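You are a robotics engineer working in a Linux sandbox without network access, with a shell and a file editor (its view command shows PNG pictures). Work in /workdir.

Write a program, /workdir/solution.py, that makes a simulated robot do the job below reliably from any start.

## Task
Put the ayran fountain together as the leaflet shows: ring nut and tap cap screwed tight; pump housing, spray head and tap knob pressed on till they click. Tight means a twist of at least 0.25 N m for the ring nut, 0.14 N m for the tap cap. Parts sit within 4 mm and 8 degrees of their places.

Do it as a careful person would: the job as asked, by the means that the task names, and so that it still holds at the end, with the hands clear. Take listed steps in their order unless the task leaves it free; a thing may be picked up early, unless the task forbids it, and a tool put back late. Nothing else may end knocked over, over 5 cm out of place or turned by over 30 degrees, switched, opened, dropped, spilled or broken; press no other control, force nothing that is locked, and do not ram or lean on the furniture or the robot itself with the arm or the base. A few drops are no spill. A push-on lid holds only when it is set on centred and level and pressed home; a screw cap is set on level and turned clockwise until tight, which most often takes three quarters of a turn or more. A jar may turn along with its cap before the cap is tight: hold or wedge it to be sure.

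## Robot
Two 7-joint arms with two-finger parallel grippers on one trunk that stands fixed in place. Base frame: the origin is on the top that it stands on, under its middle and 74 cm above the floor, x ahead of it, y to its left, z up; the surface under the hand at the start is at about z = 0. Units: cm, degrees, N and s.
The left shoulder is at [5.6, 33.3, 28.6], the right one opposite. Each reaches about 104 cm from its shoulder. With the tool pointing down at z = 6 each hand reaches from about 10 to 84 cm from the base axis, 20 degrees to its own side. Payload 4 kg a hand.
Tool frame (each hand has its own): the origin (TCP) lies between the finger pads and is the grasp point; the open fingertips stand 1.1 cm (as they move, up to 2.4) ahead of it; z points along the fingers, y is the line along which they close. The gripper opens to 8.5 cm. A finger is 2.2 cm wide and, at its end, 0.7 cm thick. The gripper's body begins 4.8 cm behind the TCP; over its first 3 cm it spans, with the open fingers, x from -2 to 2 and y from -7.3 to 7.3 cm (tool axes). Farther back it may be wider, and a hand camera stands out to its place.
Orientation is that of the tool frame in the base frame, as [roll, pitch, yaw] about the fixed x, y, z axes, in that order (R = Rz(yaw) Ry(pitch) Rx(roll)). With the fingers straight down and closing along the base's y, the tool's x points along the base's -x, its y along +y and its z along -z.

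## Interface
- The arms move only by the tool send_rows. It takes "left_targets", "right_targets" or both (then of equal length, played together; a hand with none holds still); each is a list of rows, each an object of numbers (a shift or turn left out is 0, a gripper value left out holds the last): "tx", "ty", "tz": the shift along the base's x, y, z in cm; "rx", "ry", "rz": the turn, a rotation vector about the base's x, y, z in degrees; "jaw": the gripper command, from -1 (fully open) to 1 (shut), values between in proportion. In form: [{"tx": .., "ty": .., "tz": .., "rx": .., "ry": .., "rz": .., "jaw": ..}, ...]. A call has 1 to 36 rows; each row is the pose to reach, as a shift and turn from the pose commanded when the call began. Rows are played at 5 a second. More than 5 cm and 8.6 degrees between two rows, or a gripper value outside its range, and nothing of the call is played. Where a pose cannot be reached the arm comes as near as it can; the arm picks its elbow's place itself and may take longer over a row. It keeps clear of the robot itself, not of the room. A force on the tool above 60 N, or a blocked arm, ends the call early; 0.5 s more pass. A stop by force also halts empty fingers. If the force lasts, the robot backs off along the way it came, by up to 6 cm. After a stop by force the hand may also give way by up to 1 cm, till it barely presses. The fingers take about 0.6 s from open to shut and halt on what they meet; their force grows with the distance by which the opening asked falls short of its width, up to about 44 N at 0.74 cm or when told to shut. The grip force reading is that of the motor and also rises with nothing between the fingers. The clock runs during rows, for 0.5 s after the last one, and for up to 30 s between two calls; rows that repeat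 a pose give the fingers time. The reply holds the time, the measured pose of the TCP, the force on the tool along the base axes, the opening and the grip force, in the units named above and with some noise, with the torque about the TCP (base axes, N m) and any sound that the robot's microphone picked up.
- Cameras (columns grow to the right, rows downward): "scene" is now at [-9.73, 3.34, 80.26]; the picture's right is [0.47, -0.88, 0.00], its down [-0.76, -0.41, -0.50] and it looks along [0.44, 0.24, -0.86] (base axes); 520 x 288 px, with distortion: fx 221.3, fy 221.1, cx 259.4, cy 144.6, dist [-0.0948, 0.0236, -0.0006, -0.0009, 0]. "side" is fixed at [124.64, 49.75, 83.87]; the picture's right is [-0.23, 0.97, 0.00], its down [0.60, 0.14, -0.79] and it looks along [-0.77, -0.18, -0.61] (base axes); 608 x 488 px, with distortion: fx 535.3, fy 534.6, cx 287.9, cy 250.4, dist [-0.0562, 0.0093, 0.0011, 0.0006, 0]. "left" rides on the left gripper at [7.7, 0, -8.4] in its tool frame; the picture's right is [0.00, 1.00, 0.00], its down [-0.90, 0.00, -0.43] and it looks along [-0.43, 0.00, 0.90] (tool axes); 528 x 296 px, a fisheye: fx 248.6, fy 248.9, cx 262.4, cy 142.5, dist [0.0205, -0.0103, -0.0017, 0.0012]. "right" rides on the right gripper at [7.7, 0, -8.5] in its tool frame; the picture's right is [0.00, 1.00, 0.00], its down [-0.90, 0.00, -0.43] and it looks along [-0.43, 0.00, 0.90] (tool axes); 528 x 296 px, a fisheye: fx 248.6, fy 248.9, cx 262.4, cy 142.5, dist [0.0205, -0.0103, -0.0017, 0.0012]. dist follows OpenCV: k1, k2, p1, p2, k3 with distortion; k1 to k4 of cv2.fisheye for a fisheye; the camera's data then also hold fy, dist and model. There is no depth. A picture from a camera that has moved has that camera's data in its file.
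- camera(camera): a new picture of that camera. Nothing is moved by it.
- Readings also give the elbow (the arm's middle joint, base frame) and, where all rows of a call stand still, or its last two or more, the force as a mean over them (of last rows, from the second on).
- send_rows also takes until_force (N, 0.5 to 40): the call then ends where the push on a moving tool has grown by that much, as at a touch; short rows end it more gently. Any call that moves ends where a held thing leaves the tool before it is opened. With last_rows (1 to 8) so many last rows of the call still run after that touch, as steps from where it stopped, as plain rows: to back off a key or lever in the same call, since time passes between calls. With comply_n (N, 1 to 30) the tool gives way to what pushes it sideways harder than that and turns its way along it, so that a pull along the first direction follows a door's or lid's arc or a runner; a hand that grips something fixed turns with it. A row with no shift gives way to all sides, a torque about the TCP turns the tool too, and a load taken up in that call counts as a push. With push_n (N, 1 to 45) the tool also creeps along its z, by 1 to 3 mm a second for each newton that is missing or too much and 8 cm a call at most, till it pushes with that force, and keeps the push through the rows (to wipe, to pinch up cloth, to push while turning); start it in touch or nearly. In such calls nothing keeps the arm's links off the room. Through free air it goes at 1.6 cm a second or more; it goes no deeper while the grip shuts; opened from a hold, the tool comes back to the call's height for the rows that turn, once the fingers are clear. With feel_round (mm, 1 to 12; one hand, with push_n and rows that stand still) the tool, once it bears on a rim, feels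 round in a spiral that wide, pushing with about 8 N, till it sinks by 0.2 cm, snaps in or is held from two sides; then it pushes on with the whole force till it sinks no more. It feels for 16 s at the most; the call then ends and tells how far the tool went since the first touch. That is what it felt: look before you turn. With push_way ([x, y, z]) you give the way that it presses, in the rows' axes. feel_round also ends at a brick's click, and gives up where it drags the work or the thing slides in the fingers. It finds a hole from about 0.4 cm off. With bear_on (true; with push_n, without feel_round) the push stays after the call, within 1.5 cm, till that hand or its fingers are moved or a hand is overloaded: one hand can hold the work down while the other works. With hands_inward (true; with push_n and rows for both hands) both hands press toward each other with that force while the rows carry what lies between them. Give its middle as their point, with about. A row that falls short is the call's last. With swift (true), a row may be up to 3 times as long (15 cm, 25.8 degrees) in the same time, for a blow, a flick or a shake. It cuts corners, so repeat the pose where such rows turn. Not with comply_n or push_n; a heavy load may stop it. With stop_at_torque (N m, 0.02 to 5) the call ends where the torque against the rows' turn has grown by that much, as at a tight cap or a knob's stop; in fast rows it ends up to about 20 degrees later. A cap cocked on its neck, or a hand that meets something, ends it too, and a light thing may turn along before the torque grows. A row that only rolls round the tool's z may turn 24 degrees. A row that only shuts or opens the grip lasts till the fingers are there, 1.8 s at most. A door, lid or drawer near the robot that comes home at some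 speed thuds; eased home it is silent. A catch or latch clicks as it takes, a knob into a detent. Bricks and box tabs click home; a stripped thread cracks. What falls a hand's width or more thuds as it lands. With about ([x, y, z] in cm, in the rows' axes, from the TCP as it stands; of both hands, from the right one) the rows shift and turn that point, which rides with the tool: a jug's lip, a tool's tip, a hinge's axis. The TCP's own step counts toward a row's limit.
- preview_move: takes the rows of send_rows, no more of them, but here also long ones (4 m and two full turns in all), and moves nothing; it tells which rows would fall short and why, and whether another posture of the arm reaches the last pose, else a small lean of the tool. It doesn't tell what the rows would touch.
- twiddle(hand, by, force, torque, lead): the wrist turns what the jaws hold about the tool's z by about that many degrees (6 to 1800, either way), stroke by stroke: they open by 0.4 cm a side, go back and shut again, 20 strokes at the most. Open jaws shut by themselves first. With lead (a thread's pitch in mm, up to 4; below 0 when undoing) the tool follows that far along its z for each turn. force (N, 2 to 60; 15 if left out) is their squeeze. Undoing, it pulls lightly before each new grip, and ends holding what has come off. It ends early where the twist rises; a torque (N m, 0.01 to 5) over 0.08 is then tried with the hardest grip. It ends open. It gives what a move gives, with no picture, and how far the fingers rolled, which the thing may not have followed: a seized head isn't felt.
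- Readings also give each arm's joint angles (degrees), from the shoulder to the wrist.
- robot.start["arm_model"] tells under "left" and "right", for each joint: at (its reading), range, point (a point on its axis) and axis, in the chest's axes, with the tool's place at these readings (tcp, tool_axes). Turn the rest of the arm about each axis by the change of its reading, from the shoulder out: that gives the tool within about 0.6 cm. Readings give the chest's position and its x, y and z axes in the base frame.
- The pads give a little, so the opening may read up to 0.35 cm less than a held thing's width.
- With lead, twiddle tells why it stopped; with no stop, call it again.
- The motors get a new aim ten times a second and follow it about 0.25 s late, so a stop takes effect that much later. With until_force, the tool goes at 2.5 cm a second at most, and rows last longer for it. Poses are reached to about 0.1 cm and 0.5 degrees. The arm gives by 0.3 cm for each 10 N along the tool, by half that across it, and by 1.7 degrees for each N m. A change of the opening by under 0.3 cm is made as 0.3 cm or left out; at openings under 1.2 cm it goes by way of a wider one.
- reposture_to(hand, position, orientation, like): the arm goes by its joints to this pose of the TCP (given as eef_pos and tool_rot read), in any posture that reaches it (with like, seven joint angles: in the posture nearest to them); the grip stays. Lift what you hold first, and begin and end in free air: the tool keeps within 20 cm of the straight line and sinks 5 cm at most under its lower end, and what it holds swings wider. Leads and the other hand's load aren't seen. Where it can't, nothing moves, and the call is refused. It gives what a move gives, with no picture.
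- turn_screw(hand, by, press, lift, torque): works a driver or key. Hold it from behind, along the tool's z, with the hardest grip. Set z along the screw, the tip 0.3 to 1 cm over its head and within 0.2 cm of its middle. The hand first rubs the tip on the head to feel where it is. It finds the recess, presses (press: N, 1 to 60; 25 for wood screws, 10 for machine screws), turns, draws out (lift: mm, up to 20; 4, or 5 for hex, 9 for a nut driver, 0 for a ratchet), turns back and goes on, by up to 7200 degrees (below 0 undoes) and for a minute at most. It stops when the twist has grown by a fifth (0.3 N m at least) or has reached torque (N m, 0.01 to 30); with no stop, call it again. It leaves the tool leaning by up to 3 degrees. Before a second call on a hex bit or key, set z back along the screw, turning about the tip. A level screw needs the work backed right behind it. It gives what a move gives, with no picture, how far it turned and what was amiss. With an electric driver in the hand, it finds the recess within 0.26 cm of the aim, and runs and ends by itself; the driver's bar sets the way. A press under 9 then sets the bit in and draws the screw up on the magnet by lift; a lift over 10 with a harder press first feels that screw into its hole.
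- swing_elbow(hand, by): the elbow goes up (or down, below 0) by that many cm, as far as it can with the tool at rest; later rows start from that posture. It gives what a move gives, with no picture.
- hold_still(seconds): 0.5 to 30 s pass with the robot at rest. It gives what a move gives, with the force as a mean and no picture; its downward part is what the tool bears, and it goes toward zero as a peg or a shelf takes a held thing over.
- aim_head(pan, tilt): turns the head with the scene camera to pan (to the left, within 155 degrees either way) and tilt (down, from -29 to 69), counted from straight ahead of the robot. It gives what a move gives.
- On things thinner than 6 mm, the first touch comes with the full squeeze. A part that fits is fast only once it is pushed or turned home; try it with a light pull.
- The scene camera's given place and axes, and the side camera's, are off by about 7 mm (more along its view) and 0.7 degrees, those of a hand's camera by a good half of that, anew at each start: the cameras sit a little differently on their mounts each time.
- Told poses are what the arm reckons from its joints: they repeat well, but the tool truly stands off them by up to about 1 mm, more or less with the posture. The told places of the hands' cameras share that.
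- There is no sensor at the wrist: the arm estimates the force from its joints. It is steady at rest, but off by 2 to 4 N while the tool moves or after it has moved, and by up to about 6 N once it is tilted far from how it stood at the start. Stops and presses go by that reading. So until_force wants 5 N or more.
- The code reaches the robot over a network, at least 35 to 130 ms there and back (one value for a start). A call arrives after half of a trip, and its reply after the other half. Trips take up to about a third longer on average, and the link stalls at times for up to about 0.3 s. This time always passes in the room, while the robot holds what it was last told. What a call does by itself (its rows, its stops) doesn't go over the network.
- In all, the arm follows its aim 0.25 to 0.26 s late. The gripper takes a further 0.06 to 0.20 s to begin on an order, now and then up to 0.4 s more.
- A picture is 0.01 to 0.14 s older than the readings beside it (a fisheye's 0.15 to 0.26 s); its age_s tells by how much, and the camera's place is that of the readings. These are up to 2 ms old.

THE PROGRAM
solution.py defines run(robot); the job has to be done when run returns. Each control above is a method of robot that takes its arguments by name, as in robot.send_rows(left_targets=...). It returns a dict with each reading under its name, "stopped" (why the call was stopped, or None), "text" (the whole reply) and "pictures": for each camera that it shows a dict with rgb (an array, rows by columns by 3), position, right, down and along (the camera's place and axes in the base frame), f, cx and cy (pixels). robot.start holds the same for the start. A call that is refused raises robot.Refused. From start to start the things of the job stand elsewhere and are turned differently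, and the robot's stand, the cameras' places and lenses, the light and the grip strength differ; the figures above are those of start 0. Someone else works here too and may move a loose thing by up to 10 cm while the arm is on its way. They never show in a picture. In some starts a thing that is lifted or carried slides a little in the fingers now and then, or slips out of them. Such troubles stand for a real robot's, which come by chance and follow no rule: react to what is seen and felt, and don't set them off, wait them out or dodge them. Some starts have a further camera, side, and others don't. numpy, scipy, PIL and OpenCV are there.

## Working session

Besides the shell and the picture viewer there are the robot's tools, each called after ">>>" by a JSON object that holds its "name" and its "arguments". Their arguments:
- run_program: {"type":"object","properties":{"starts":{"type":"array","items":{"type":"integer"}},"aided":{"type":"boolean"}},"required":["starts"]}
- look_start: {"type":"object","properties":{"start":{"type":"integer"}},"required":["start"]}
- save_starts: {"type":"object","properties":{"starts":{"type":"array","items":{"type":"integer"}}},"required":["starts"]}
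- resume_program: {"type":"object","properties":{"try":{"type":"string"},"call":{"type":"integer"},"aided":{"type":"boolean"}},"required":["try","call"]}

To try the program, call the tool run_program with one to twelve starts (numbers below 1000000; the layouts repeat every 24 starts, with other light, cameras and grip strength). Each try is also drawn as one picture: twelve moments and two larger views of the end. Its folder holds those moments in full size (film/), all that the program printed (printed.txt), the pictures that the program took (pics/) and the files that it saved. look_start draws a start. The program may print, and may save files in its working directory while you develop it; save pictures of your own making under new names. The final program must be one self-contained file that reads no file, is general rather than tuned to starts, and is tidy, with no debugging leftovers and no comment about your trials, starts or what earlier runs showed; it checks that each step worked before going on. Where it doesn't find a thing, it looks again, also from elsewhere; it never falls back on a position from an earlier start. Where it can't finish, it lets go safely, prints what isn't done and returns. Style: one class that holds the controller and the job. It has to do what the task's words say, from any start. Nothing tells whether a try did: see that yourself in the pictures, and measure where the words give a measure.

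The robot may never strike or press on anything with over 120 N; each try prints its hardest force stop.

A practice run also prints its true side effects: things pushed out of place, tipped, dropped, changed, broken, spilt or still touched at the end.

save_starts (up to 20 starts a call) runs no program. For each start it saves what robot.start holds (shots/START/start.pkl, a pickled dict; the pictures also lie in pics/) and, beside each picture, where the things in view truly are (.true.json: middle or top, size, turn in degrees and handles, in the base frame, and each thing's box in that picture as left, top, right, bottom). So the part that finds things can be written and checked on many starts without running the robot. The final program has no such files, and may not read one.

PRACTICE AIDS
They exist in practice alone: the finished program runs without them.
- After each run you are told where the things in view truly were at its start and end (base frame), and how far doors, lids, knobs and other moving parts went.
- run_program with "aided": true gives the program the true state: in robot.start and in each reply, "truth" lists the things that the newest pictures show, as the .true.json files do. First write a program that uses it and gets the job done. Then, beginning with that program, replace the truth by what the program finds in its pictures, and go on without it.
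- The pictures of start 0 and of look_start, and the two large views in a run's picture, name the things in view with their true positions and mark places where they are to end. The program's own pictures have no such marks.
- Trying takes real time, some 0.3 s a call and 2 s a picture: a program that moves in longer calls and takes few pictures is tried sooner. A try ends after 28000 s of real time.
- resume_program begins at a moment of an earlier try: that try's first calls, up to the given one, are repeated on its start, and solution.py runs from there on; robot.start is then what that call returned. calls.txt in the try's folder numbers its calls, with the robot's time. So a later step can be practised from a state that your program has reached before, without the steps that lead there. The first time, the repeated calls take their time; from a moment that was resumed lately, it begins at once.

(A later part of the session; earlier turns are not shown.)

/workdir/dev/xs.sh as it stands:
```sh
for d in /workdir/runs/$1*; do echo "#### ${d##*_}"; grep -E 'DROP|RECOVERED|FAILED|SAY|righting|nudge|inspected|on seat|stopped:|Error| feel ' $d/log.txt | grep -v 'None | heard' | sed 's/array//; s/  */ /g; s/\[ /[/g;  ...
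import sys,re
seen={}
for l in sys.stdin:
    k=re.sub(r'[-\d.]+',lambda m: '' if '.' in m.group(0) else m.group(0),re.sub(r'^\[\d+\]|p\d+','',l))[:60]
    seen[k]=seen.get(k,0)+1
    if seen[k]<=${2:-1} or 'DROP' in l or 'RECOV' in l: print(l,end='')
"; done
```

>>> {"name": "run_program", "arguments": {"starts": [316,317], "aided": true}}

```text
start 316: the program ran to its end; ended at 611 s after 273 calls; force stops 0; side effects: none; picture: runs/043_start316/film.png
truly, at the start (base frame, cm): ayran fountain middle [37.7, 25.5, 9.4], turned 94.0 degrees; drip tray middle [48.2, 43.5, 1.1], turned 105.0 degrees; drip grid middle [49.9, 58.0, 1.0], turned 108.0 degrees; basin gasket middle [38.0, 46.7, 0.4], turned 110.0 degrees; copper basin middle [34.0, -5.5, 3.0], turned 64.0 degrees; impeller middle [39.1, 65.1, 0.9], turned 70.0 degrees; riser tube middle [25.0, 41.8, 5.8], turned 78.0 degrees; froth dish middle [28.3, 61.5, 1.7], turned 107.0 degrees; tap piston middle [26.2, 47.2, 4.6], turned 78.0 degrees; ring nut middle [39.7, 55.4, 0.8], turned 89.0 degrees; pump housing middle [40.5, 73.3, 2.6], turned 87.0 degrees; spray head middle [27.6, 76.2, 1.4], turned 77.0 degrees; tap cap middle [46.9, 68.0, 0.8], turned 78.0 degrees; tap knob middle [33.9, 81.2, 1.2], turned 120.0 degrees; leaflet middle [3.2, 63.2, 13.3], turned 81.0 degrees
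truly, at the end (base frame, cm): ayran fountain middle [37.7, 25.5, 9.4], turned 94.0 degrees; drip tray middle [47.9, 26.3, 2.3], turned 94.0 degrees; drip grid middle [47.9, 26.2, 3.6], turned 94.0 degrees; basin gasket middle [33.2, 25.5, 16.1], turned 58.0 degrees; copper basin middle [34.0, -5.5, 3.0], turned 64.0 degrees; impeller middle [39.1, 65.1, 0.9], turned 70.0 degrees; riser tube middle [25.0, 41.8, 5.8], turned 78.0 degrees; froth dish middle [28.3, 61.5, 1.7], turned 107.0 degrees; tap piston middle [26.2, 47.2, 4.6], turned 78.0 degrees; ring nut middle [39.7, 55.4, 0.8], turned 89.0 degrees; pump housing middle [40.5, 73.3, 2.6], turned 87.0 degrees; spray head middle [27.6, 76.2, 1.4], turned 77.0 degrees; tap cap middle [46.9, 68.0, 0.8], turned 78.0 degrees; tap knob middle [33.9, 81.2, 1.2], turned 120.0 degrees; drying block middle [25.6, 44.5, 1.4], turned 78.0 degrees

start 317: the program ran to its end; ended at 1376 s after 567 calls; force stops 0; side effects: none; picture: runs/043_start317/film.png
truly, at the start (base frame, cm): ayran fountain middle [29.5, 25.5, 9.4], turned 87.0 degrees; drip tray middle [51.1, 41.5, 1.1], turned 91.0 degrees; drip grid middle [50.6, 56.6, 1.0], turned 77.0 degrees; basin gasket middle [40.1, 41.2, 0.4], turned 102.0 degrees; copper basin middle [37.1, -4.7, 3.0], turned 107.0 degrees; impeller middle [37.9, 64.0, 0.9], turned 91.0 degrees; riser tube middle [29.6, 44.1, 5.8], turned 79.0 degrees; froth dish middle [28.0, 60.1, 1.7], turned 94.0 degrees; tap piston middle [30.6, 49.6, 4.6], turned 79.0 degrees; ring nut middle [39.2, 53.8, 0.8], turned 106.0 degrees; pump housing middle [38.7, 71.2, 2.6], turned 86.0 degrees; spray head middle [31.0, 75.6, 1.4], turned 71.0 degrees; tap cap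 middle [48.4, 68.2, 0.8], turned 105.0 degrees; tap knob middle [41.0, 77.7, 1.2], turned 81.0 degrees; drying block middle [30.1, 46.9, 1.4], turned 79.0 degrees
truly, at the end (base frame, cm): ayran fountain middle [29.5, 25.5, 9.4], turned 87.0 degrees; drip tray middle [39.8, 24.9, 2.3], turned 87.0 degrees; drip grid middle [39.8, 24.8, 3.6], turned 87.0 degrees; basin gasket middle [24.9, 26.8, 15.9], turned -102.0 degrees; copper basin middle [37.1, -4.7, 3.0], turned 107.0 degrees; impeller middle [37.9, 64.0, 0.9], turned 91.0 degrees; riser tube middle [29.6, 44.1, 5.8], turned 79.0 degrees; froth dish middle [28.0, 60.1, 1.7], turned 94.0 degrees; tap piston middle [30.6, 49.6, 4.6], turned 79.0 degrees; ring nut middle [39.2, 53.8, 0.8], turned 106.0 degrees; pump housing middle [38.7, 71.2, 2.6], turned 86.0 degrees; spray head middle [31.0, 75.6, 1.4], turned 71.0 degrees; tap cap middle [48.4, 68.2, 0.8], turned 105.0 degrees; tap knob middle [41.0, 77.7, 1.2], turned 81.0 degrees; drying block middle [30.1, 46.9, 1.4], turned 79.0 degrees
```

```bash
cd /workdir && dev/xs.sh 043 2 | cut -c1-190
```

```text
#### start316
RECOVERED tray (([49.3, 43.8, 7.9]), 15.0, 0)
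RECOVERED grid (([51.9, 58.4, 7.5]), 18.0, 0)
[88] feel grid 3.436056576251598
[89] send_rows stopped: stopped in row 2 (left hand): it sank and bears again, or is held from two sides; the commanded pose is now the measured one |
RECOVERED gasket (([38 , 46.6, 8 ]), 20.0, 0)
DROP gasket c (([33.3, 25.4, 14.9]), -36.0, 18) rel [0.1 0.2 14.9]
[112] SAY gasket: dropped
[125] on seat gasket [0.13 0.12 -0.77] 17 0.92
[125] righting gasket 17 cost 50 least 0 None
[125] nudge gasket 81.4 [29.2 23.3 16 298.9 2.1 -11.8 79.1]
[125] SAY gasket: there is no room for the fingers where it lies
[136] on seat gasket [0.12 0.1 -0.76] 18 0.93
[136] righting gasket 18 cost 50 least 0 None
[136] nudge gasket 78.9 [33.9 21.1 16.3 291.4 -0.6 -16.8 48.5]
[155] insp gasket p55 s0.86 tilt 22 at [33.29 25.45 0 ] true [33.3, 25.5, 16.3] 22
[155] righting gasket 22 cost 50 least 0 None
[155] nudge gasket 72.3 [35.9 22.6 16.2 27.6 6.4 33.2 79.3]
[176] insp gasket p61 s0.88 tilt 24 at [33.23 25.44 0 ] true [33.2, 25.5, 16.2] 25
[176] righting gasket 24 cost 50 least 0 None
[196] insp gasket p67 s0.84 tilt 26 at [33.25 25.42 0 ] true [33.2, 25.5, 16.1] 27
[196] righting gasket 26 cost 50 least 0 None
[196] nudge gasket 68.3 [36.2 22.7 16.6 -190.4 -3.5 -19.7 90 ]
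[213] insp gasket p73 s0.91 tilt 27 at [33.24 25.43 0 ] true [33.2, 25.5, 16.1] 27
[213] righting gasket 27 cost 50 least 0 None
[213] nudge gasket 71.6 [35.3 22.2 17 404 -18.3 19.4 84.8]
[233] insp gasket p79 s0.88 tilt 27 at [33.26 25.41 0 ] true [33.2, 25.5, 16.1] 27
[233] righting gasket 27 cost 50 least 0 None
[251] insp gasket p85 s0.85 tilt 26 at [33.24 25.4 0 ] true [33.2, 25.5, 16.1] 27
[251] SAY gasket: it would not stay upright
[260] on seat gasket [0.05 0.29 -0.83] 12 0.68
[260] righting gasket 12 cost 50 least 0 None
[260] nudge gasket 113.0 [28.7 25.2 15.3 80.9 3 -1.7 49.5]
[260] SAY gasket: there is no room for the fingers where it lies
[271] on seat gasket [0.04 0.22 -0.85] 17 0.64
[271] righting gasket 17 cost 50 least 0 None
[271] nudge gasket 96.8 [29.6 22.6 16.5 -138 -19 5 78.5]
FAILED fit gasket (([33.2, 25.5, 14 ]), -32.0, 27)
#### start317
RECOVERED tray (([52.1, 41.5, 7.8]), 1.0, 0)
RECOVERED grid (([52.8, 56.1, 7.2]), -13.0, 3)
RECOVERED gasket (([40 , 41.2, 8 ]), 10.0, 0)
[103] send_rows stopped: stopped in row 15 (left hand): the held thing left the tool; the commanded pose is now the measured one | heard None
[103] SAY gasket: it slipped out of the fingers
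[116] on seat gasket [-0.05 -0.52 -1.6 ] 18 0.51
[130] insp gasket p48 s0.79 tilt 50 at [24.99 24.71 0 ] true [25.0, 24.7, 16.0] 50
[130] righting gasket 50 cost 50 least 0 None
[130] nudge gasket 60.6 [29.1 25.4 15.4 -100.5 -9.7 -11.4 236.5]
[154] insp gasket p54 s0.81 tilt 50 at [24.11 25.29 0 ] true [24.1, 25.3, 15.9] 50
[154] righting gasket 50 cost 50 least 0 None
[154] nudge gasket 70.8 [26.2 21.8 14.8 -159.5 -13.7 -17.1 174.8]
[171] insp gasket p60 s0.73 tilt 32 at [24.65 26.02 0 ] true [24.7, 26.1, 16.1] 33
[171] righting gasket 32 cost 50 least 0 None
[171] nudge gasket 50.2 [27.5 25.2 17.8 -179.2 -50.4 7 139.4]
[196] insp gasket p66 s0.76 tilt 33 at [24.65 26.01 0 ] true [24.6, 26.1, 16.1] 33
[196] righting gasket 33 cost 50 least 0 None
[196] nudge gasket 58.3 [29 25.2 17 -190.2 4.3 12.2 136.3]
[216] insp gasket p72 s0.63 tilt 24 at [24.71 25.94 0 ] true [24.5, 26.1, 16.1] 36
[216] righting gasket 24 cost 50 least 0 None
[216] SAY gasket: there is no room for the fingers where it lies
[228] on seat gasket [-0.36 -0.03 -1.83] 7 0.55
[243] insp gasket p83 s0.74 tilt 36 at [24.54 26 0 ] true [24.5, 26.1, 16.1] 36
[243] righting gasket 36 cost 50 least 0 None
[269] insp gasket p89 s0.69 tilt 39 at [24.63 25.96 0 ] true [24.5, 26.1, 16.1] 35
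[269] righting gasket 39 cost 50 least 0 None
[295] insp gasket p95 s0.68 tilt 39 at [24.63 25.98 0 ] true [24.5, 26.1, 16.1] 36
[295] righting gasket 39 cost 50 least 0 None
[321] insp gasket p101 s0.76 tilt 38 at [24.55 26.08 0 ] true [24.5, 26.1, 16.1] 38
[321] righting gasket 38 cost 50 least 0 None
[345] insp gasket p107 s0.71 tilt 38 at [24.51 26.07 0 ] true [24.5, 26.1, 16.1] 38
[345] righting gasket 38 cost 50 least 0 None
[363] insp gasket p113 s0.66 tilt 41 at [24.68 26 0 ] true [24.6, 26.1, 16.1] 36
[363] righting gasket 41 cost 50 least 0 None
[391] insp gasket p119 s0.80 tilt 39 at [24.51 26.14 0 ] true [24.5, 26.2, 16.1] 39
[391] SAY gasket: it would not stay upright
[406] on seat gasket [-0.13 -0.2 -1.22] 17 0.51
[421] insp gasket p130 s0.72 tilt 39 at [24.51 26.11 0 ] true [24.5, 26.2, 16.1] 39
[421] nudge gasket 45.4 [26 22.6 17.4 82 -8.7 26.2 151.2]
[440] nudge gasket 47.5 [28.6 27.6 16.1 -247 -21 2.3 148.3]
[464] insp gasket p142 s0.74 tilt 40 at [24.49 26.14 0 ] true [24.5, 26.2, 16.1] 40
[464] righting gasket 40 cost 50 least 0 None
[464] nudge gasket 49.3 [28.8 26.6 17.1 -704 -3.8 14.7 149.1]
[514] insp gasket p154 s0.77 tilt 47 at [24.21 26.11 0 ] true [24.2, 26.2, 16.0] 47
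[514] righting gasket 47 cost 50 least 0 None
[532] nudge gasket 70.7 [24.4 22.1 17 -243.3 9.5 21.5 140.5]
[556] insp gasket p166 s0.77 tilt 49 at [24.96 26.75 0 ] true [24.9, 26.8, 15.9] 50
[556] SAY gasket: it would not stay upright
[565] on seat gasket [-0.38 0.19 -2.58] 15 0.63
[565] righting gasket 15 cost 50 least 0 None
[565] nudge gasket 160.5 [21.6 29.1 14.2 905.8 9.4 -12.5 268 ]
[565] SAY gasket: there is no room for the fingers where it lies
FAILED fit gasket (([24.9, 26.8, 13.1]), -192.0, 50)
```

```bash
cd /workdir && rm -rf tmp/src_v8 && cp -r src tmp/src_v8 && ls src dev runs | head -120 && wc -l src/* && cat dev/mk.sh && cat src/a_head.py src/b_class.py
```

```text
dev:
ba.py
base.py
blot.py
cam.py
data.py
debug.py
dif.py
dif2.py
dig.py
drop.py
dry.py
ed.py
f.sh
h.py
inh2.py
inhand.py
ins.py
ins2.py
ins3.py
lie.py
lie2.py
lm.py
meas.py
mk.sh
off.py
pr.py
seat.py
shp.py
sr.py
srch.py
state.py
t1.py
t2.py
t3.py
t4.py
t5.py
t6.py
t7.py
t8.py
tint.py
tune.py
v1.py
x1.py
x2.py
x3.py
x4.py
x5.py
xd.py
xd.sh
xg.py
xg.sh
xr.py
xr.sh
xs.sh

runs:
003_start0
004_start7
005_start7
006_start7
007_start7
008_start7
009_start7
010_start7
011_start7
012_start7
013_start7
014_start7
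015_start7
016_start7
017_start7
018_start102
018_start106
018_start111
018_start119
018_start96
018_start97
019_start7
020_start7
021_start7
022_start7
023_start100
023_start101
023_start104
023_start105
023_start106
023_start119
023_start96
023_start97
023_start98
023_start99
024_start105
024_start126
024_start131
025_start126
025_start132
025_start133
026_start132
027_start132
028_start126
028_start132
028_start251
028_start253
028_start254
028_start255
028_start256
028_start257
028_start258
028_start259
028_start260
028_start261
029_start251
029_start254
029_start255
029_start260
030_start251
030_start255
030_start260
031_start251
  379 src/a_head.py
   19 src/b_class.py
  137 src/c_vision.py
  232 src/d_find.py
  111 src/e_motion.py
  556 src/f_job.py
    4 src/g_run.py
 1438 total
#!/bin/bash
cd /workdir
cat src/[a-f]_*.py > solution.py
if [ "$1" = final ]; then cat src/g_run.py >> solution.py; else cat dev/debug.py >> solution.py; fi
if [ "$1" = drop ]; then cat dev/drop.py >> solution.py; echo "DROPS = '$2'.split()" >> solution.py; fi
python -m py_compile solution.py && wc -l solution.py
"""Puts the ayran fountain together, guided by the camera on the left hand.

Lengths are in cm, angles in degrees. A pose is a 4 x 4 matrix. A thing's own frame has its origin
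in the middle of its foot, z up and x the way it faces. A hand's frame has its origin at the TCP,
z up along the arm and its camera towards -x. A stance is a pose as [x, y, z, yaw, pitch, roll].
"""
from collections import namedtuple
from functools import cache
from itertools import chain, islice, product
from types import SimpleNamespace

import cv2
import numpy as np
from scipy.optimize import least_squares
from scipy.spatial.transform import Rotation

UP = np.array([0.0, 0.0, 1.0])
SIDES = {'left': 1, 'right': -1}
SHOULDER, UPPER_ARM, FOREARM, WRIST = np.array([6.0, 33.0, 28.6]), 42.1, 31.4, 30.95
WIDE, FINGER = 8.5, 2.2
PARKED = (48, -30, 44), -120  # where the right hand waits
CLEAR = 15.0  # the height at which the hands cross the table, in case something has been moved
ATTEMPTS = 8

# Shapes are made of upright solids. "edges" names the lines that a picture shows of a solid:
# t and b the edges of its top and bottom, r its rims and s its sides where they are part of the
# shape's contour; with f they count only from afar.
Solid = namedtuple('Solid', 'z0 z1 r0 r1 wall x y half_x half_y edges')


def drum(z0, z1, r0, r1=None, wall=0.0, at=(0.0, 0.0), edges='trs'):
    return Solid(z0, z1, r0, r0 if r1 is None else r1, wall, *at, 0.0, 0.0, edges)


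def box(z0, z1, size, wall=0.0, at=(0.0, 0.0), edges='t'):
    return Solid(z0, z1, 0.0, 0.0, wall, *at, size[0] / 2, size[1] / 2, edges)


TAP = TRAY_SEAT = 14.8
SHAPES = {
    'fountain': [box(0, 1.2, (28, 19), at=(4.5, 0)), box(1.2, 2.0, (6.6, 10), wall=0.4, at=(TRAY_SEAT, 0), edges=''),
                 box(11.5, 13, (3.8, 3), at=(10.5, 0), edges=''), box(13, 16.55, (1.3, 3), at=(11.75, 0), edges=''),
                 drum(1.2, 13.2, 8.9, edges=''), drum(13.2, 13.6, 7.36, edges='t'), drum(13.2, 14.25, 8.57, wall=1.21, edges='t'),
                 drum(13.5, 16.6, 2.3, edges=''), drum(16.6, 16.85, 2.3, 2.1, edges='t'), drum(16.85, 18.7, 0.3, edges='')],
    'block': [*[drum(2.6, 2.7, 0.95, at=(0, y), edges='t') for y in (-2.8, 2.8)], box(0, 2.7, (5, 11))],
    'tray': [box(0, 0.3, (5.6, 9), edges='b'), box(0, 2.2, (5.6, 9), wall=0.3)],
    'grid': [box(0, 0.4, (4.5, 7.3), edges='tf'), box(0, 0.4, (4.5, 8.1), edges='b'),
             *[box(0, 2, (4.5, 0.4), at=(0, y), edges='ts') for y in (-3.85, 3.85)]],
    'gasket': [drum(0, 0.75, 2.88, wall=0.43)],
    'basin': [drum(0, 0.15, 7.5, wall=5.05, edges='t'), box(0.5, 2, (5.5, 1.4), at=(11, 0), edges=''),
              *[box(4.6, 5.6, (3.9, 2.6), at=(0, y)) for y in (-11.5, 11.5)],
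              drum(0, 5.7, 1.2, wall=0.47, at=(TAP, 0)), drum(0, 6, 7.7, 10.65, wall=0.38, edges='t')],
    'nut': [drum(0, 1.45, 2.9, wall=0.51)],
    'impeller': [drum(0, 0.3, 1.9, edges='tbrs'), drum(0.3, 1.65, 0.72, wall=0.42, edges='t')],
    'housing': [drum(0, 3.0, 2.7, wall=0.45, edges='brs'), drum(2.6, 3.0, 2.7, edges='t'), drum(3.0, 5.25, 1.25, wall=0.42)],
    'riser': [drum(3.6, 4.0, 1.3), drum(0, 10.5, 0.8, wall=0.2)],
    'dish': [drum(0, 0.3, 3.3, edges='t'), drum(0, 1.4, 3.4, 4.58, wall=0.3), drum(0.3, 3.35, 1.3, wall=0.48)],
    'head': [drum(0, 1.2, 1.2, wall=0.37, edges='brs'), drum(1.2, 1.95, 2.0, edges='tbrs'), drum(1.95, 2.7, 2.0, 0.8, edges='rs')],
    'piston': [drum(0, 3.2, 0.7), drum(3.2, 8.2, 0.4)],
    'cap': [drum(0, 1.55, 1.59, wall=0.33, edges='brs'), drum(1.25, 1.55, 1.59, wall=1.13, edges='tb')],
    'knob': [drum(0, 1.8, 1.15, 1.2, wall=0.68, edges='brs'), drum(1.8, 2.1, 1.2, 1.0, edges='rs'), drum(2.1, 2.4, 1.0, 0.6, edges='rs')],
}
ROBOT = [drum(0, 12, 5), drum(12, 80, 2.5), *[drum(*size, at=(6, y)) for size in ((0, 22, 5.2), (22, 36, 7)) for y in (-33, 33)]]
LEAFLET = [Solid(0, 27, 10, 0, 0, -45, 65, 30, 25, '')]  # the room kept free for it behind the hindmost part
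# After how many degrees a thing looks the same again, and the step in which its turn is searched for.
TURNS = {'fountain': (360, 3), 'basin': (360, 4), 'block': (180, 6), 'tray': (180, 6), 'grid': (180, 6)}

# A thing seen from above: a ring of its colour at a height, from "hole" to "inner", and none of it beyond "outer".
Blot = namedtuple('Blot', 'colour height hole inner outer')
BLOTS = {
    'fountain': Blot('dark', 14.2, 7.4, 8.5, 9.0), 'basin': Blot('copper', 4.0, 0, 9.0, 11.5),
    'block': Blot('wood', 2.0, 0, 2.6, 6.2), 'tray': Blot('blue', 1.2, 0, 2.8, 5.3),
    'dish': Blot('copper', 1.0, 0, 4.0, 5.0), 'gasket': Blot('red', 0.4, 2.3, 3.0, 3.3),
    'impeller': Blot('blue', 0.5, 0, 1.7, 2.3), 'housing': Blot('white', 2.8, 0, 2.3, 3.6),
    'cap': Blot('gold', 1.0, 0, 1.5, 2.0), 'head': Blot('gold', 1.7, 0, 1.8, 2.4),
    'nut': Blot('dark', 0.75, 2.2, 3.0, 3.4), 'knob': Blot('dark', 1.2, 0, 1.1, 1.7),
    'grid': Blot('striped', 0.4, 0, 2.2, 4.9), 'riser': Blot('shiny', 1.2, 0, 1.5, 5.5), 'piston': Blot('white', 0.7, 0, 1.2, 4.4),
}
HUES = {'red': (4, 14), 'copper': (45, 8), 'wood': (62, 6), 'gold': (84, 12), 'blue': (225, 20)}

# How a part is taken: the fingertips' height over its foot, how far off its middle they pinch a wall,
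# the opening beforehand, the width then held, and how far the hand may lean.
Grip = namedtuple('Grip', 'height aside opening width lean')
GRIPS = {
    'tray': Grip(1.5, 4.35, 1.8, 0.3, 25), 'grid': Grip(0.9, 3.87, 1.8, 0.4, 25), 'gasket': Grip(0.2, 2.54, 2.0, 0.65, 0),
    'basin': Grip(3.4, 11.9, 6.0, 4.0, 0), 'nut': Grip(0.35, 0, 7.2, 5.88, 16), 'impeller': Grip(0.03, 0, 5.2, 3.77, 24),
    'housing': Grip(3.2, 0, 4.2, 2.47, 25), 'riser': Grip(7.6, 0, 3.2, 1.61, 40), 'dish': Grip(1.3, 0, 4.0, 2.57, 30),
    'head': Grip(0.7, 0, 5.4, 4.0, 40), 'piston': Grip(6.0, 0, 2.4, 0.84, 40), 'cap': Grip(0.3, 0, 4.6, 3.19, 0),
    'knob': Grip(0.4, 0, 3.8, 2.4, 15),
}
# The leaflet's steps: what a part goes onto, and its foot's height where it meets that, where the hand
# leaves it, and where it is home. Fingertips that far apart then feel for it at that height over its foot.
Step = namedtuple('Step', 'onto entry rest home apart felt')
STEPS = {
    'tray': Step('fountain', 2.0, 1.2, 1.2, None, None), 'grid': Step('tray', 3.4, 2.6, 2.6, None, None),
    'gasket': Step('fountain', 16.85, 16.65, 13.5, 5.0, 0.75), 'basin': Step('fountain', 18.7, 14.3, 14.3, None, None),
    'nut': Step('fountain', 16.85, 15.3, 14.7, 5.0, 1.5), 'impeller': Step('fountain', 18.7, 16.9, 16.9, 1.0, 1.65),
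    'housing': Step('fountain', 18.7, 16.45, 16.3, 3.2, 3.0), 'riser': Step('housing', 21.55, 19.35, 19.35, 0.5, 10.5),
    'dish': Step('riser', 29.85, 23.35, 23.35, 2.0, 3.35), 'head': Step('riser', 29.85, 29.3, 28.6, 0.5, 2.7),
    'piston': Step('basin', 20.05, 19.7, 14.9, 0.0, 8.15), 'cap': Step('piston', 23.05, 19.4, 18.9, 1.6, 1.6),
    'knob': Step('piston', 23.05, 22.05, 21.9, 0.0, 2.35),
}
# A part that has fallen: the tilts at which it rests by itself, and where along it it is pinched, with its width there.
Fall = namedtuple('Fall', 'rests pinches')
FALLS = {
    'tray': Fall((0, 90, 180), {1.1: 5.6}), 'grid': Fall((0, 90, 180), {0.6: 4.55}), 'gasket': Fall((0,), {0.4: 0.65}),
    'nut': Fall((0, 90, 180), {0.75: 5.88}), 'impeller': Fall((0, 103, 180), {0.4: 3.77}), 'dish': Fall((0,), {2.4: 2.57}),
    'housing': Fall((0, 90, 180), {1.5: 5.4, 4.4: 2.47}), 'head': Fall((0, 90, 180), {1.5: 4.0}),
    'riser': Fall((0, 94, 180), dict.fromkeys((1.5, 5.8, 7.0, 8.2, 9.4), 1.61)), 'cap': Fall((0, 90, 180), {0.8: 3.19}),
    'piston': Fall((0, 90), {1.5: 1.4, 4.9: 0.84, 6.0: 0.84, 7.2: 0.84}), 'knob': Fall((0, 90, 180), {1.0: 2.4}),
}
DECKS = {'fountain': (7.4, 13.5), 'basin': (9.0, 14.7)}  # radius and height of the floor on which a part may land
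RODS = ('riser', 'piston')  # they come standing in the drying block
AHEAD = {'tray': TRAY_SEAT, 'piston': TAP}  # how far ahead of the middle of what it goes onto a part sits
GUIDED = ('basin', 'nut', 'impeller', 'riser', 'dish')  # nothing can stop them in the last cm before they rest
SCREWS = {'nut': (0.5, 30, 1.0), 'cap': (0.3, 25, 1.67)}  # twist in N m, squeeze in N, pitch in mm
CLICKS = ('housing', 'head', 'knob')
PUSHES, CLICK_PUSHES = (12, 14, 20, 30, 40), (25, 33, 40, 40)

# Rounds of [x, y, yaw] from which the left hand looks over the table.
SURVEYS = (((35, 76, -90), (35, 48, -90), (35, 22, -90), (35, -10, -90), (35, -8, -270), (35, 18, -270), (35, 44, -270), (35, 62, -270)),
           ((24, 78, -180), (42, 70, -180), (50, 45, -180), (30, 50, -180), (48, 15, -180), (24, 8, -180), (30, -14, -180)))
CELL = 0.4
TABLE = np.stack(np.meshgrid(np.arange(-6, 66, CELL), np.arange(-46, 100, CELL), [0.0]), -1)[:, :, 0]


def heading(angle):
    angle = np.radians(angle)
    return np.stack([np.cos(angle), np.sin(angle), 0 * angle], -1)


def pose(position=(0, 0, 0), yaw=0.0, pitch=0.0, roll=0.0):
    """A pose, or a stack of them where any of the arguments is a list."""
    turns = np.stack(np.broadcast_arrays(yaw, pitch, roll), -1)
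    result = np.tile(np.eye(4), np.broadcast_shapes(turns.shape[:-1], np.shape(position)[:-1]) + (1, 1))
    result[..., :3, :3] = Rotation.from_euler('ZYX', turns, degrees=True).as_matrix()
    result[..., :3, 3] = position
    return result


HOLES = pose([(0, 2.8, 0.5), (0, -2.8, 0.5)])  # where rods stand in the drying block


def angles(frame):
    return Rotation.from_matrix(frame[:3, :3]).as_euler('ZYX', degrees=True)


def into_base(frame, points):
    return np.asarray(points) @ frame[:3, :3].T + frame[:3, 3]


def into_frame(frame, points):
    return (np.asarray(points) - frame[:3, 3]) @ frame[:3, :3]


def spread_over(frames, points):
    """Points of a frame, in the base frame, for each of a stack of its poses."""
    return points @ frames[:, :3, :3].transpose(0, 2, 1) + frames[:, None, :3, 3]


def tip_reach(width):
    """How far the fingertips stand ahead of the TCP at this opening."""
    return np.sqrt(5.75 ** 2 - (width / 2 - 0.565) ** 2) - 3.3


def hand_spheres(width):
    """Rows of [x, y, z, radius] that cover a hand at this opening."""
    tip, pad = -tip_reach(width), width / 2
    finger = [(x, pad + 0.35, tip + z, 0.38) for x in (-0.75, 0, 0.75) for z in (0.38, 1.0, 1.6, 2.2)]
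    finger += [(x, pad + 0.9, tip + z, 0.45) for x in (-0.4, 0.4) for z in (1.1, 2.0)]
    finger += [(x, pad + y, tip + z, r) for x in (-0.6, 0.6) for y, z, r in ((0.6, 3.1, 0.65), (1.0, 4.0, 0.9))]
    finger += [(x, y, z, r) for x in (-0.7, 0.7)
               for y, z, r in ((pad + 1.9, tip + 5.3, 1.3), (pad / 2 + 3.6, tip / 2 + 6.4, 1.4), (5.4, 8.2, 1.5))]
    body = [(0, y, 7.2, 2.4) for y in (-2, 2)] + [(0, 0, 11.5, 4.2), (-8.3, 0, 9.7, 2), (-6, 0, 13, 2.5), (3.5, 0, 10.3, 2.4)]
    body += [(0, 0, z, 4.8) for z in (15, 19, 23, 27, 31)]
    return np.array(finger + [(x, -y, z, r) for x, y, z, r in finger] + body)


def gap(solids, points):
    """Distance from points, in a shape's own frame, to that shape; below 0 inside it."""
    nearest = np.full(points.shape[:-1], np.inf)
    for s in solids:
        x, y, z = abs(points[..., 0] - s.x) - s.half_x, abs(points[..., 1] - s.y) - s.half_y, points[..., 2]
        side = np.hypot(np.maximum(x, 0), np.maximum(y, 0)) + np.minimum(np.maximum(x, y), 0)
        side -= np.interp(z, (s.z0, s.z1), (s.r0, s.r1))
        if s.wall:
            side = np.maximum(side, -side - s.wall)
        over = np.maximum(s.z0 - z, z - s.z1)
        nearest = np.minimum(nearest, np.hypot(np.maximum(side, 0), np.maximum(over, 0)) + np.minimum(np.maximum(side, over), 0))
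    return nearest


def line(start, end, spacing):
    """Rows of [point, tangent] along a straight edge."""
    step = np.subtract(end, start)
    length = np.linalg.norm(step)
    count = max(int(length / spacing), 1)
    return np.c_[start + np.outer((np.arange(count) + 0.5) / count, step), np.tile(step / length, (count, 1))]


def corners(s, z, inset=0.0):
    return [s.x, s.y, z] + np.array([(1, 1, 0), (-1, 1, 0), (-1, -1, 0), (1, -1, 0)]) * [s.half_x - inset, s.half_y - inset, 0]


def rim(s, z, inset, spacing):
    """Rows of [point, tangent] round a solid at a height, that far inside its skin."""
    if s.half_x:
        ends = corners(s, z, inset)
        return np.vstack([line(ends[i - 1], ends[i], spacing) for i in range(4)])
    radius = np.interp(z, (s.z0, s.z1), (s.r0, s.r1)) - inset
    turn = np.linspace(0, 360, int(np.clip(2 * np.pi * radius / spacing, 12, 96)), endpoint=False)
    return np.c_[[s.x, s.y, z] + radius * heading(turn), heading(turn + 90)]


def sides(s, eye):
    """The ends of the upright lines along which an eye may see a solid end."""
    if s.half_x:
        return zip(corners(s, s.z0), corners(s, s.z1))
    away = eye[:2] - (s.x, s.y)
    grazing = (s.r0 - (s.r0 - s.r1) / (s.z1 - s.z0) * (eye[2] - s.z0)) / (np.linalg.norm(away) + 1e-6)
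    if abs(grazing) >= 1:
        return []
    outward = heading(np.degrees(np.arctan2(away[1], away[0]) + np.arccos(grazing) * np.array([-1, 1])))
    return zip([s.x, s.y, s.z0] + s.r0 * outward, [s.x, s.y, s.z1] + s.r1 * outward)


def outline(solids, eye, spacing):
    """Rows of [point, tangent] along the edges that an eye sees of a shape, in its own frame."""
    creases, contours = [np.empty((0, 6))], [np.empty((0, 6))]
    for s in solids:
        if 'f' in s.edges and spacing < 0.4:
            continue
        underside = 'b' in s.edges and eye[2] < s.z0
        for inset in {0.0, s.wall}:
            if 't' in s.edges:
                creases.append(rim(s, s.z1, inset, spacing))
            if underside:
                creases.append(rim(s, s.z0, inset, spacing))
            if 'r' in s.edges:
                contours += [rim(s, z, inset, spacing) for z in [s.z0] * (not underside) + [s.z1] * ('t' not in s.edges)]
        if 's' in s.edges:
            contours += [line(foot, top, 1.5 * spacing) for foot, top in sides(s, eye)]
    creases, contours = np.vstack(creases), np.vstack(contours)
    contours = contours[unhidden(solids, contours[:, :3], 2 * contours[:, :3] - eye)]
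    edges = np.vstack([creases, contours])
    return edges[unhidden(solids, edges[:, :3], eye)]


def unhidden(solids, points, eye, steps=np.linspace(0.25, 4.5, 36) ** 2):
    """Whether the sight from each point to the eye is free of a shape at these distances."""
    rays = eye - points
    rays = rays / np.linalg.norm(rays, axis=-1, keepdims=True)
    return gap(solids, points[:, None] + rays[:, None] * steps[:, None]).min(-1) > -0.012


@cache
def skin(name):
    """Points spread over a thing's outside."""
    return np.vstack([rim(s, z, 0, 2.5)[:, :3] for s in SHAPES[name] for z in np.linspace(s.z0, s.z1, 2 + int((s.z1 - s.z0) / 3))])


@cache
def resting(name, tilt):
    """The pose of a thing that lies at this tilt on the table, with its middle over the origin and its top towards x."""
    frame = pose(pitch=tilt) @ pose(yaw=90)
    return pose((-middle_of(name, frame)[0], 0, -into_base(frame, skin(name))[:, 2].min())) @ frame


def rests_of(name):
    """The tilts at which a thing can rest on the table by itself."""
    return FALLS[name].rests if name in FALLS else (0,)


def tilt_of(frame):
    return np.degrees(np.arccos(np.clip(frame[2, 2], -1, 1)))


def top_of(name, frame):
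    return into_base(frame, skin(name))[:, 2].max()


def apart(frame, other):
    return np.linalg.norm((frame - other)[:3, 3])


def middle_of(name, frame):
    return into_base(frame, top_of(name, np.eye(4)) / 2 * UP)


def alike(name, frame, other):
    """Whether two poses of a thing are much the same, apart from a turn about its own z."""
    return np.linalg.norm(middle_of(name, frame) - middle_of(name, other)) < 0.45 and frame[:3, 2] @ other[:3, 2] > np.cos(np.radians(6))


def tip_height(hands, opening, width):
    """How high the fingertips' lowest corner comes at poses of a hand that closes from an opening to a width."""
    ends = [(x, y, -tip_reach(width)) for x in (-FINGER / 2, FINGER / 2) for y in (-opening / 2 - 0.6, opening / 2 + 0.6)]
    return hands[..., 2, 3] + (hands[..., 2, :3] @ np.transpose(ends)).min(-1)


def righting_holds(name, tilt, aim, leans=(-30, -20, -10, 0, 5, 9, 13, 20, 30)):
    """The grips, and a hand's poses in a fallen part's frame, with which it can be taken at one tilt and left at another."""
    rests, aside = (resting(name, tilt), resting(name, aim)), GRIPS[name].aside * (name not in TURNS)
    for (place, width), way, lean, offset in product(FALLS[name].pinches.items(), (1, -1), leans, {aside, -aside}):
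        grip, pinch, reach = Grip(place, offset, width + 1.5, width, lean), (offset, 0, place), tip_reach(width)
        hand = pose(into_base(rests[0], pinch), 90 - 90 * way, lean + way * (tilt - aim) / 2)
        hold = np.linalg.inv(rests[0]) @ hand @ pose((reach - 0.9) * UP)
        for rest in rests:
            hold = pose(max(0.15 - tip_height(rest @ hold, grip.opening, width), 0) * rest[2, :3]) @ hold
        spheres = hand_spheres(grip.opening)
        if into_frame(hold, pinch)[2] > -reach and min(gap(SHAPES[name], into_base(hold, spheres[:, :3])) - spheres[:, 3]) > 0:
            yield grip, hold


def joints(hands, side):
    """The arm's joint angles, with the elbow up, at poses of its hand."""
    sign = SIDES[side]
    x, y, z = (hands[..., :3, 3] + WRIST * hands[..., :3, 2] - SHOULDER * [1, sign, 1]).T
    bend = np.arccos(np.clip((x * x + y * y + z * z - UPPER_ARM ** 2 - FOREARM ** 2) / (2 * UPPER_ARM * FOREARM), -1, 1))
    lift = np.arctan2(np.hypot(x, y), z) - np.arctan2(FOREARM * np.sin(bend), UPPER_ARM + FOREARM * np.cos(bend))
    swing, lift, bend = np.degrees([np.arctan2(y, x), lift, bend])
    wrist = np.linalg.inv(pose(yaw=swing, pitch=lift + bend)) @ hands @ pose(pitch=180)
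    roll, tilt, twist = Rotation.from_matrix(wrist[..., :3, :3]).as_euler('ZYZ', degrees=True).T
    return np.stack([-sign * swing, lift, 0 * lift, bend, sign * roll, tilt, sign * (twist % 360 - 180)], -1)


def strain(hands, side):
    """How far poses of a hand take its arm towards the joints' limits; 0 where it is at ease."""
    swing, lift, _, bend, roll, tilt, twist = joints(hands, side).T
    elbow = SHOULDER[0] + UPPER_ARM * np.sin(np.radians(lift)) * np.cos(np.radians(swing))
    beyond = np.array([abs(swing) - 115, 25 - bend, bend - 136, abs(roll) - 100, 20 - tilt, tilt - 106, abs(twist) - 145, -4 - elbow])
    return (np.maximum(beyond / 6, 0) ** 2).sum(0)


def stance(hand, side, arm=None):
    """A hand's pose as a stance whose yaw tells how far the wrist is wound."""
    arm = joints(hand, side) if arm is None else arm
    yaw, pitch, roll = angles(hand)
    wound = -SIDES[side] * (arm[0] + arm[6]) - 180
    return np.r_[hand[:3, 3], yaw + 360 * round((wound - yaw) / 360), pitch, roll]


def backed(place, distance):
    """A stance drawn back along its own z."""
    return place + np.r_[distance * pose((0, 0, 0), *place[3:])[:3, 2], 0, 0, 0]


def arc(start, end, bulge, side):
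    """Stances along which the wrist swings round the shoulder, farther out by a share on the way."""
    shares = np.linspace(0, 1, 25)
    places = start + np.outer(shares, end - start)
    wrists = places[:, :3] + WRIST * pose((0, 0, 0), *places[:, 3:].T)[:, :3, 2] - SHOULDER * [1, SIDES[side], 1]
    straight = wrists[:, 0] + 1j * wrists[:, 1]
    detour = straight[0] * (straight[-1] / straight[0]) ** shares * (1 + bulge * np.sin(np.pi * shares)) - straight
    places[:, :2] += np.c_[detour.real, detour.imag]
    return places


def paced(legs, step):
    """Poses along legs of stances, no more than step cm and 8 degrees apart."""
    places = []
    for leg in map(np.array, legs):
        change = abs(np.diff(leg, axis=0))
        effort = np.maximum(np.linalg.norm(change[:, :3], axis=1) / step, np.hypot(change[:, 3] + change[:, 5], change[:, 4]) / 8)
        effort = np.r_[0, np.cumsum(effort + 1e-9)]
        marks = np.linspace(0, effort[-1], 1 + int(np.ceil(effort[-1])))[1:]
        places.append(np.transpose([np.interp(marks, effort, column) for column in leg.T]))
    places = np.vstack(places)
    return pose(places[:, :3], *places[:, 3:].T)


def sample(image, pixels):
    pixels = pixels.astype(np.float32)
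    return cv2.remap(image, pixels[..., 0], pixels[..., 1], cv2.INTER_LINEAR)


def ramp(value, zero, one):
    return np.clip((value - zero) / (one - zero), 0, 1)



class FountainJob:
    """The controller and the job. A step that fails raises a RuntimeError that says what went wrong."""

    def __init__(self, robot):
        self.robot = robot
        self.now = robot.start    # the latest readings
        self.heard = ''           # the sounds since the last part was taken
        self.mount = np.eye(4)    # how the left camera sits off its told place
        self.table = np.zeros(3)  # the table's colour, as in a view's light
        self.things = {}          # name: pose, of all that is not in the hand
        self.homes = []           # the points of the table at which things stood at the start
        self.hindmost = 0.0       # the x of the hindmost of those, or of a part that has strayed behind them
        self.placed = []          # the parts that are on the fountain
        self.held = None          # the gripped part: name, grip, the pose it came from, the hands' poses there, its pose in the left hand
        self.dice = np.random.default_rng(0)  # varies the choice among equally good grips on a fallen part
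        self.unsure = False       # whether something has gone wrong since things were last seen
```

```bash
cd /workdir && cat src/c_vision.py
```

```text
    # ------------------------------------------------------------------ pictures

    def view_of(self, picture, hand, width):
        view = SimpleNamespace(hand=hand, camera=np.eye(4), lens=picture['dist'],
                               focal=np.array([picture['f'], picture['fy']]), middle=np.array([picture['cx'], picture['cy']]))
        view.camera[:3] = np.transpose([picture['right'], picture['down'], picture['along'], picture['position']])
        rgb = cv2.GaussianBlur(picture['rgb'].astype(np.float32), (0, 0), 0.5) + 8
        view.light = np.log(rgb)
        level = cv2.GaussianBlur(rgb.mean(2, keepdims=True), (0, 0), 5)[..., None] + 8
        dx, dy = (cv2.Sobel(rgb, cv2.CV_32F, *order, scale=1 / 8) / level for order in ((1, 0), (0, 1)))
        view.slopes = np.dstack([(dx * dx).mean(2), (dx * dy).mean(2), (dy * dy).mean(2)])
        rows, columns = np.indices(view.light.shape[:2])
        view.free = (np.hypot(columns - view.middle[0], rows - view.middle[1]) < 255).astype(np.float32)
        view.free[[0, 1, -2, -1]] = 0
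        spheres = hand_spheres(width)
        spheres = spheres[spheres[:, 2] < 6]
        centres = into_base(hand, spheres[:, :3])
        sizes = view.focal[0] * spheres[:, 3] / np.linalg.norm(centres - self.eye(view), axis=1)
        for pixel, size in zip(self.project(view, centres), sizes):
            cv2.circle(view.free, tuple(int(p) for p in pixel), int(size) + 3, 0, -1)
        return view

    def eye(self, view):
        return (view.camera @ self.mount)[:3, 3]

    def project(self, view, points, mount=None):
        """The fisheye picture's pixels of points in the base frame."""
        seen = into_frame(view.camera @ (self.mount if mount is None else mount), points)
        aside = np.hypot(seen[..., 0], seen[..., 1]) + 1e-9
        angle = np.arctan2(aside, seen[..., 2])
        spread = angle * np.polyval([*view.lens[3::-1], 1], np.minimum(angle, 1.3) ** 2) / aside
        return seen[..., :2] * spread[..., None] * view.focal + view.middle

    def in_sight(self, view, name, points):
        """Which points of a thing lie in a view, clear of the fingers and of the other things."""
        keep = sample(view.free, self.project(view, points)[None])[0] > 0.9 if len(points) else np.zeros(0, bool)
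        for other, place in [*self.things.items(), *([(self.held.name, view.hand @ self.held.grasp)] if self.held else [])]:
            if other == name or not keep.any():
                continue
            shown, eye = into_frame(place, points[keep]), into_frame(place, self.eye(view))
            middle, steps = shown.mean(0), np.arange(0.1, min(np.linalg.norm(eye - shown, axis=1).min(), 32), 0.3)
            sight = middle + np.outer(steps, eye - middle) / np.linalg.norm(eye - middle)
            near = gap(SHAPES[other], sight) < np.linalg.norm(shown - middle, axis=1).max()
            if near.any():
                keep[keep] = unhidden(SHAPES[other], shown, eye, steps[near])
        return keep

    def edges_in(self, view, name, frame, solids=None):
        """A thing's edges that a view should show: points in its own frame, pixels, and normals in the picture."""
        eye = into_frame(frame, self.eye(view))
        solids = solids or SHAPES[name]
        edges = outline(solids, eye, np.linalg.norm(eye - solids[-1].z1 * UP) / 70)
        points = into_base(frame, edges[:, :3])
        pixels = self.project(view, points)
        keep = self.in_sight(view, name, points)
        along = self.project(view, into_base(frame, edges[:, :3] + 0.01 * edges[:, 3:])) - pixels
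        normals = along[:, ::-1] * [1, -1] / (np.linalg.norm(along, axis=1, keepdims=True) + 1e-9)
        return edges[keep, :3], pixels[keep], normals[keep]

    @staticmethod
    def contrast(view, pixels, normals):
        """How strongly the picture changes along the normals, and across them."""
        xx, xy, yy = np.moveaxis(sample(view.slopes, pixels), -1, 0)
        x, y = normals[..., 0], normals[..., 1]
        along = np.maximum(xx * x * x + 2 * xy * x * y + yy * y * y, 0)
        return np.sqrt(along), np.sqrt(np.maximum(xx + yy - along, 0))

    def best_shift(self, view, pixels, normals, roam):
        """The shift, of up to roam pixels, that lays expected edges best on the picture's, and how well."""
        steps = np.linspace(-roam, roam, 2 * min(int(roam), 12) + 1)
        shifts = np.stack(np.meshgrid(steps, steps), -1).reshape(-1, 2)
        along, across = self.contrast(view, pixels[:, None] + shifts, normals[:, None])
        clear = np.maximum(along - across - 0.006, 0)
        scores = (clear / (clear + 0.04)).sum(0) / (len(pixels) + 10) * (1 - 0.1 * (shifts ** 2).sum(1) / roam ** 2)
        return shifts[scores.argmax()], scores.max()

    def nearest_edges(self, view, pixels, normals, reach):
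        """For each expected edge point, how far along its normal the picture has an edge, and how clearly."""
        offsets = np.arange(-reach - 1, reach + 1.1, 0.5)
        along, across = self.contrast(view, pixels[:, None] + normals[:, None] * offsets[:, None], normals[:, None])
        before, here, after = along[:, :-2], along[:, 1:-1], along[:, 2:]
        clear = np.maximum(here - across[:, 1:-1] - 0.006, 0)
        peaks = ((here >= before) & (here > after)) * clear / (clear + 0.025)
        best = np.arange(len(pixels)), (peaks * np.exp(-0.5 * (offsets[1:-1] / reach) ** 2)).argmax(1)
        nudge = (before - after)[best] / np.minimum((before - 2 * here + after)[best], -1e-9) / 4
        return offsets[1:-1][best[1]] + np.clip(nudge, -0.5, 0.5), peaks[best]

    def fit(self, name, views, placing, slack, roam=0.0, solids=None):
        """Lays a thing's edges on those in the views, which may be off by roam cm at first.

        placing(x, view) gives the thing's pose and the camera's mount for the unknowns x, which are expected
        to lie within slack of 0. Returns x and the share of the thing's edges that the views bear out.
        """
        x, slack, support = np.zeros(len(slack)), np.array(slack, float), 0.0
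        for reach in (3.0, 2.5, 1.5, 1.5):
            matches = []
            for view in views:
                frame, mount = placing(x, view)
                points, _, normals = self.edges_in(view, name, frame, solids)
                if len(points) < 8:
                    continue
                pixels = self.project(view, into_base(frame, points), mount)
                if roam:
                    scale = view.focal[0] / np.linalg.norm(self.eye(view) - into_base(frame, points.mean(0)))
                    pixels += self.best_shift(view, pixels, normals, roam * scale)[0]
                offsets, weights = self.nearest_edges(view, pixels, normals, reach)
                matches.append((view, points, normals, (pixels * normals).sum(1) + offsets, weights))
            if not matches:
                return x, 0.0

            def misses(trial):
                return np.concatenate([(self.project(view, into_base(frame, points), mount) * normals).sum(1) - found
                                       for view, points, normals, found, _ in matches for frame, mount in [placing(trial, view)]])

            weights = np.concatenate([match[-1] for match in matches])
            x = least_squares(lambda trial: np.r_[misses(trial) * weights, 0.3 * trial / slack], x, x_scale=slack,
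                              loss='soft_l1' if roam else 'cauchy', f_scale=reach / 4, max_nfev=10).x
            support, roam = np.mean(ramp(weights, 0.1, 0.4) * ramp(abs(misses(x)), 1.6, 0.8)), 0.0
        return x, support

    def settle(self, name, frame, views, roam=1.0, solids=None):
        """Where, near this pose and at its height, a thing stands in the views, and how well they bear it out."""
        def moved(x):
            return pose([x[0], x[1], 0]) @ frame @ pose(yaw=x[2] * (name in TURNS))
        x, support = self.fit(name, views, lambda x, view: (moved(x), self.mount), (2, 2, 10), roam, solids)
        return moved(x), support

    def calibrate(self, views):
        """Finds how the camera sits on the hand, and the fountain's place, from views all round the fountain."""
        fountain, mount = self.things['fountain'], self.mount

        def placing(x, view=None):
            return fountain @ pose([x[0], x[1], 0], x[2]), mount @ pose(x[3:6], *x[6:])
        x, support = self.fit('fountain', views, placing, (2, 2, 5, 0.5, 0.5, 0.5, 0.5, 0.5, 0.5), roam=1.6)
        self.things['fountain'], self.mount = placing(x)
        return support
```

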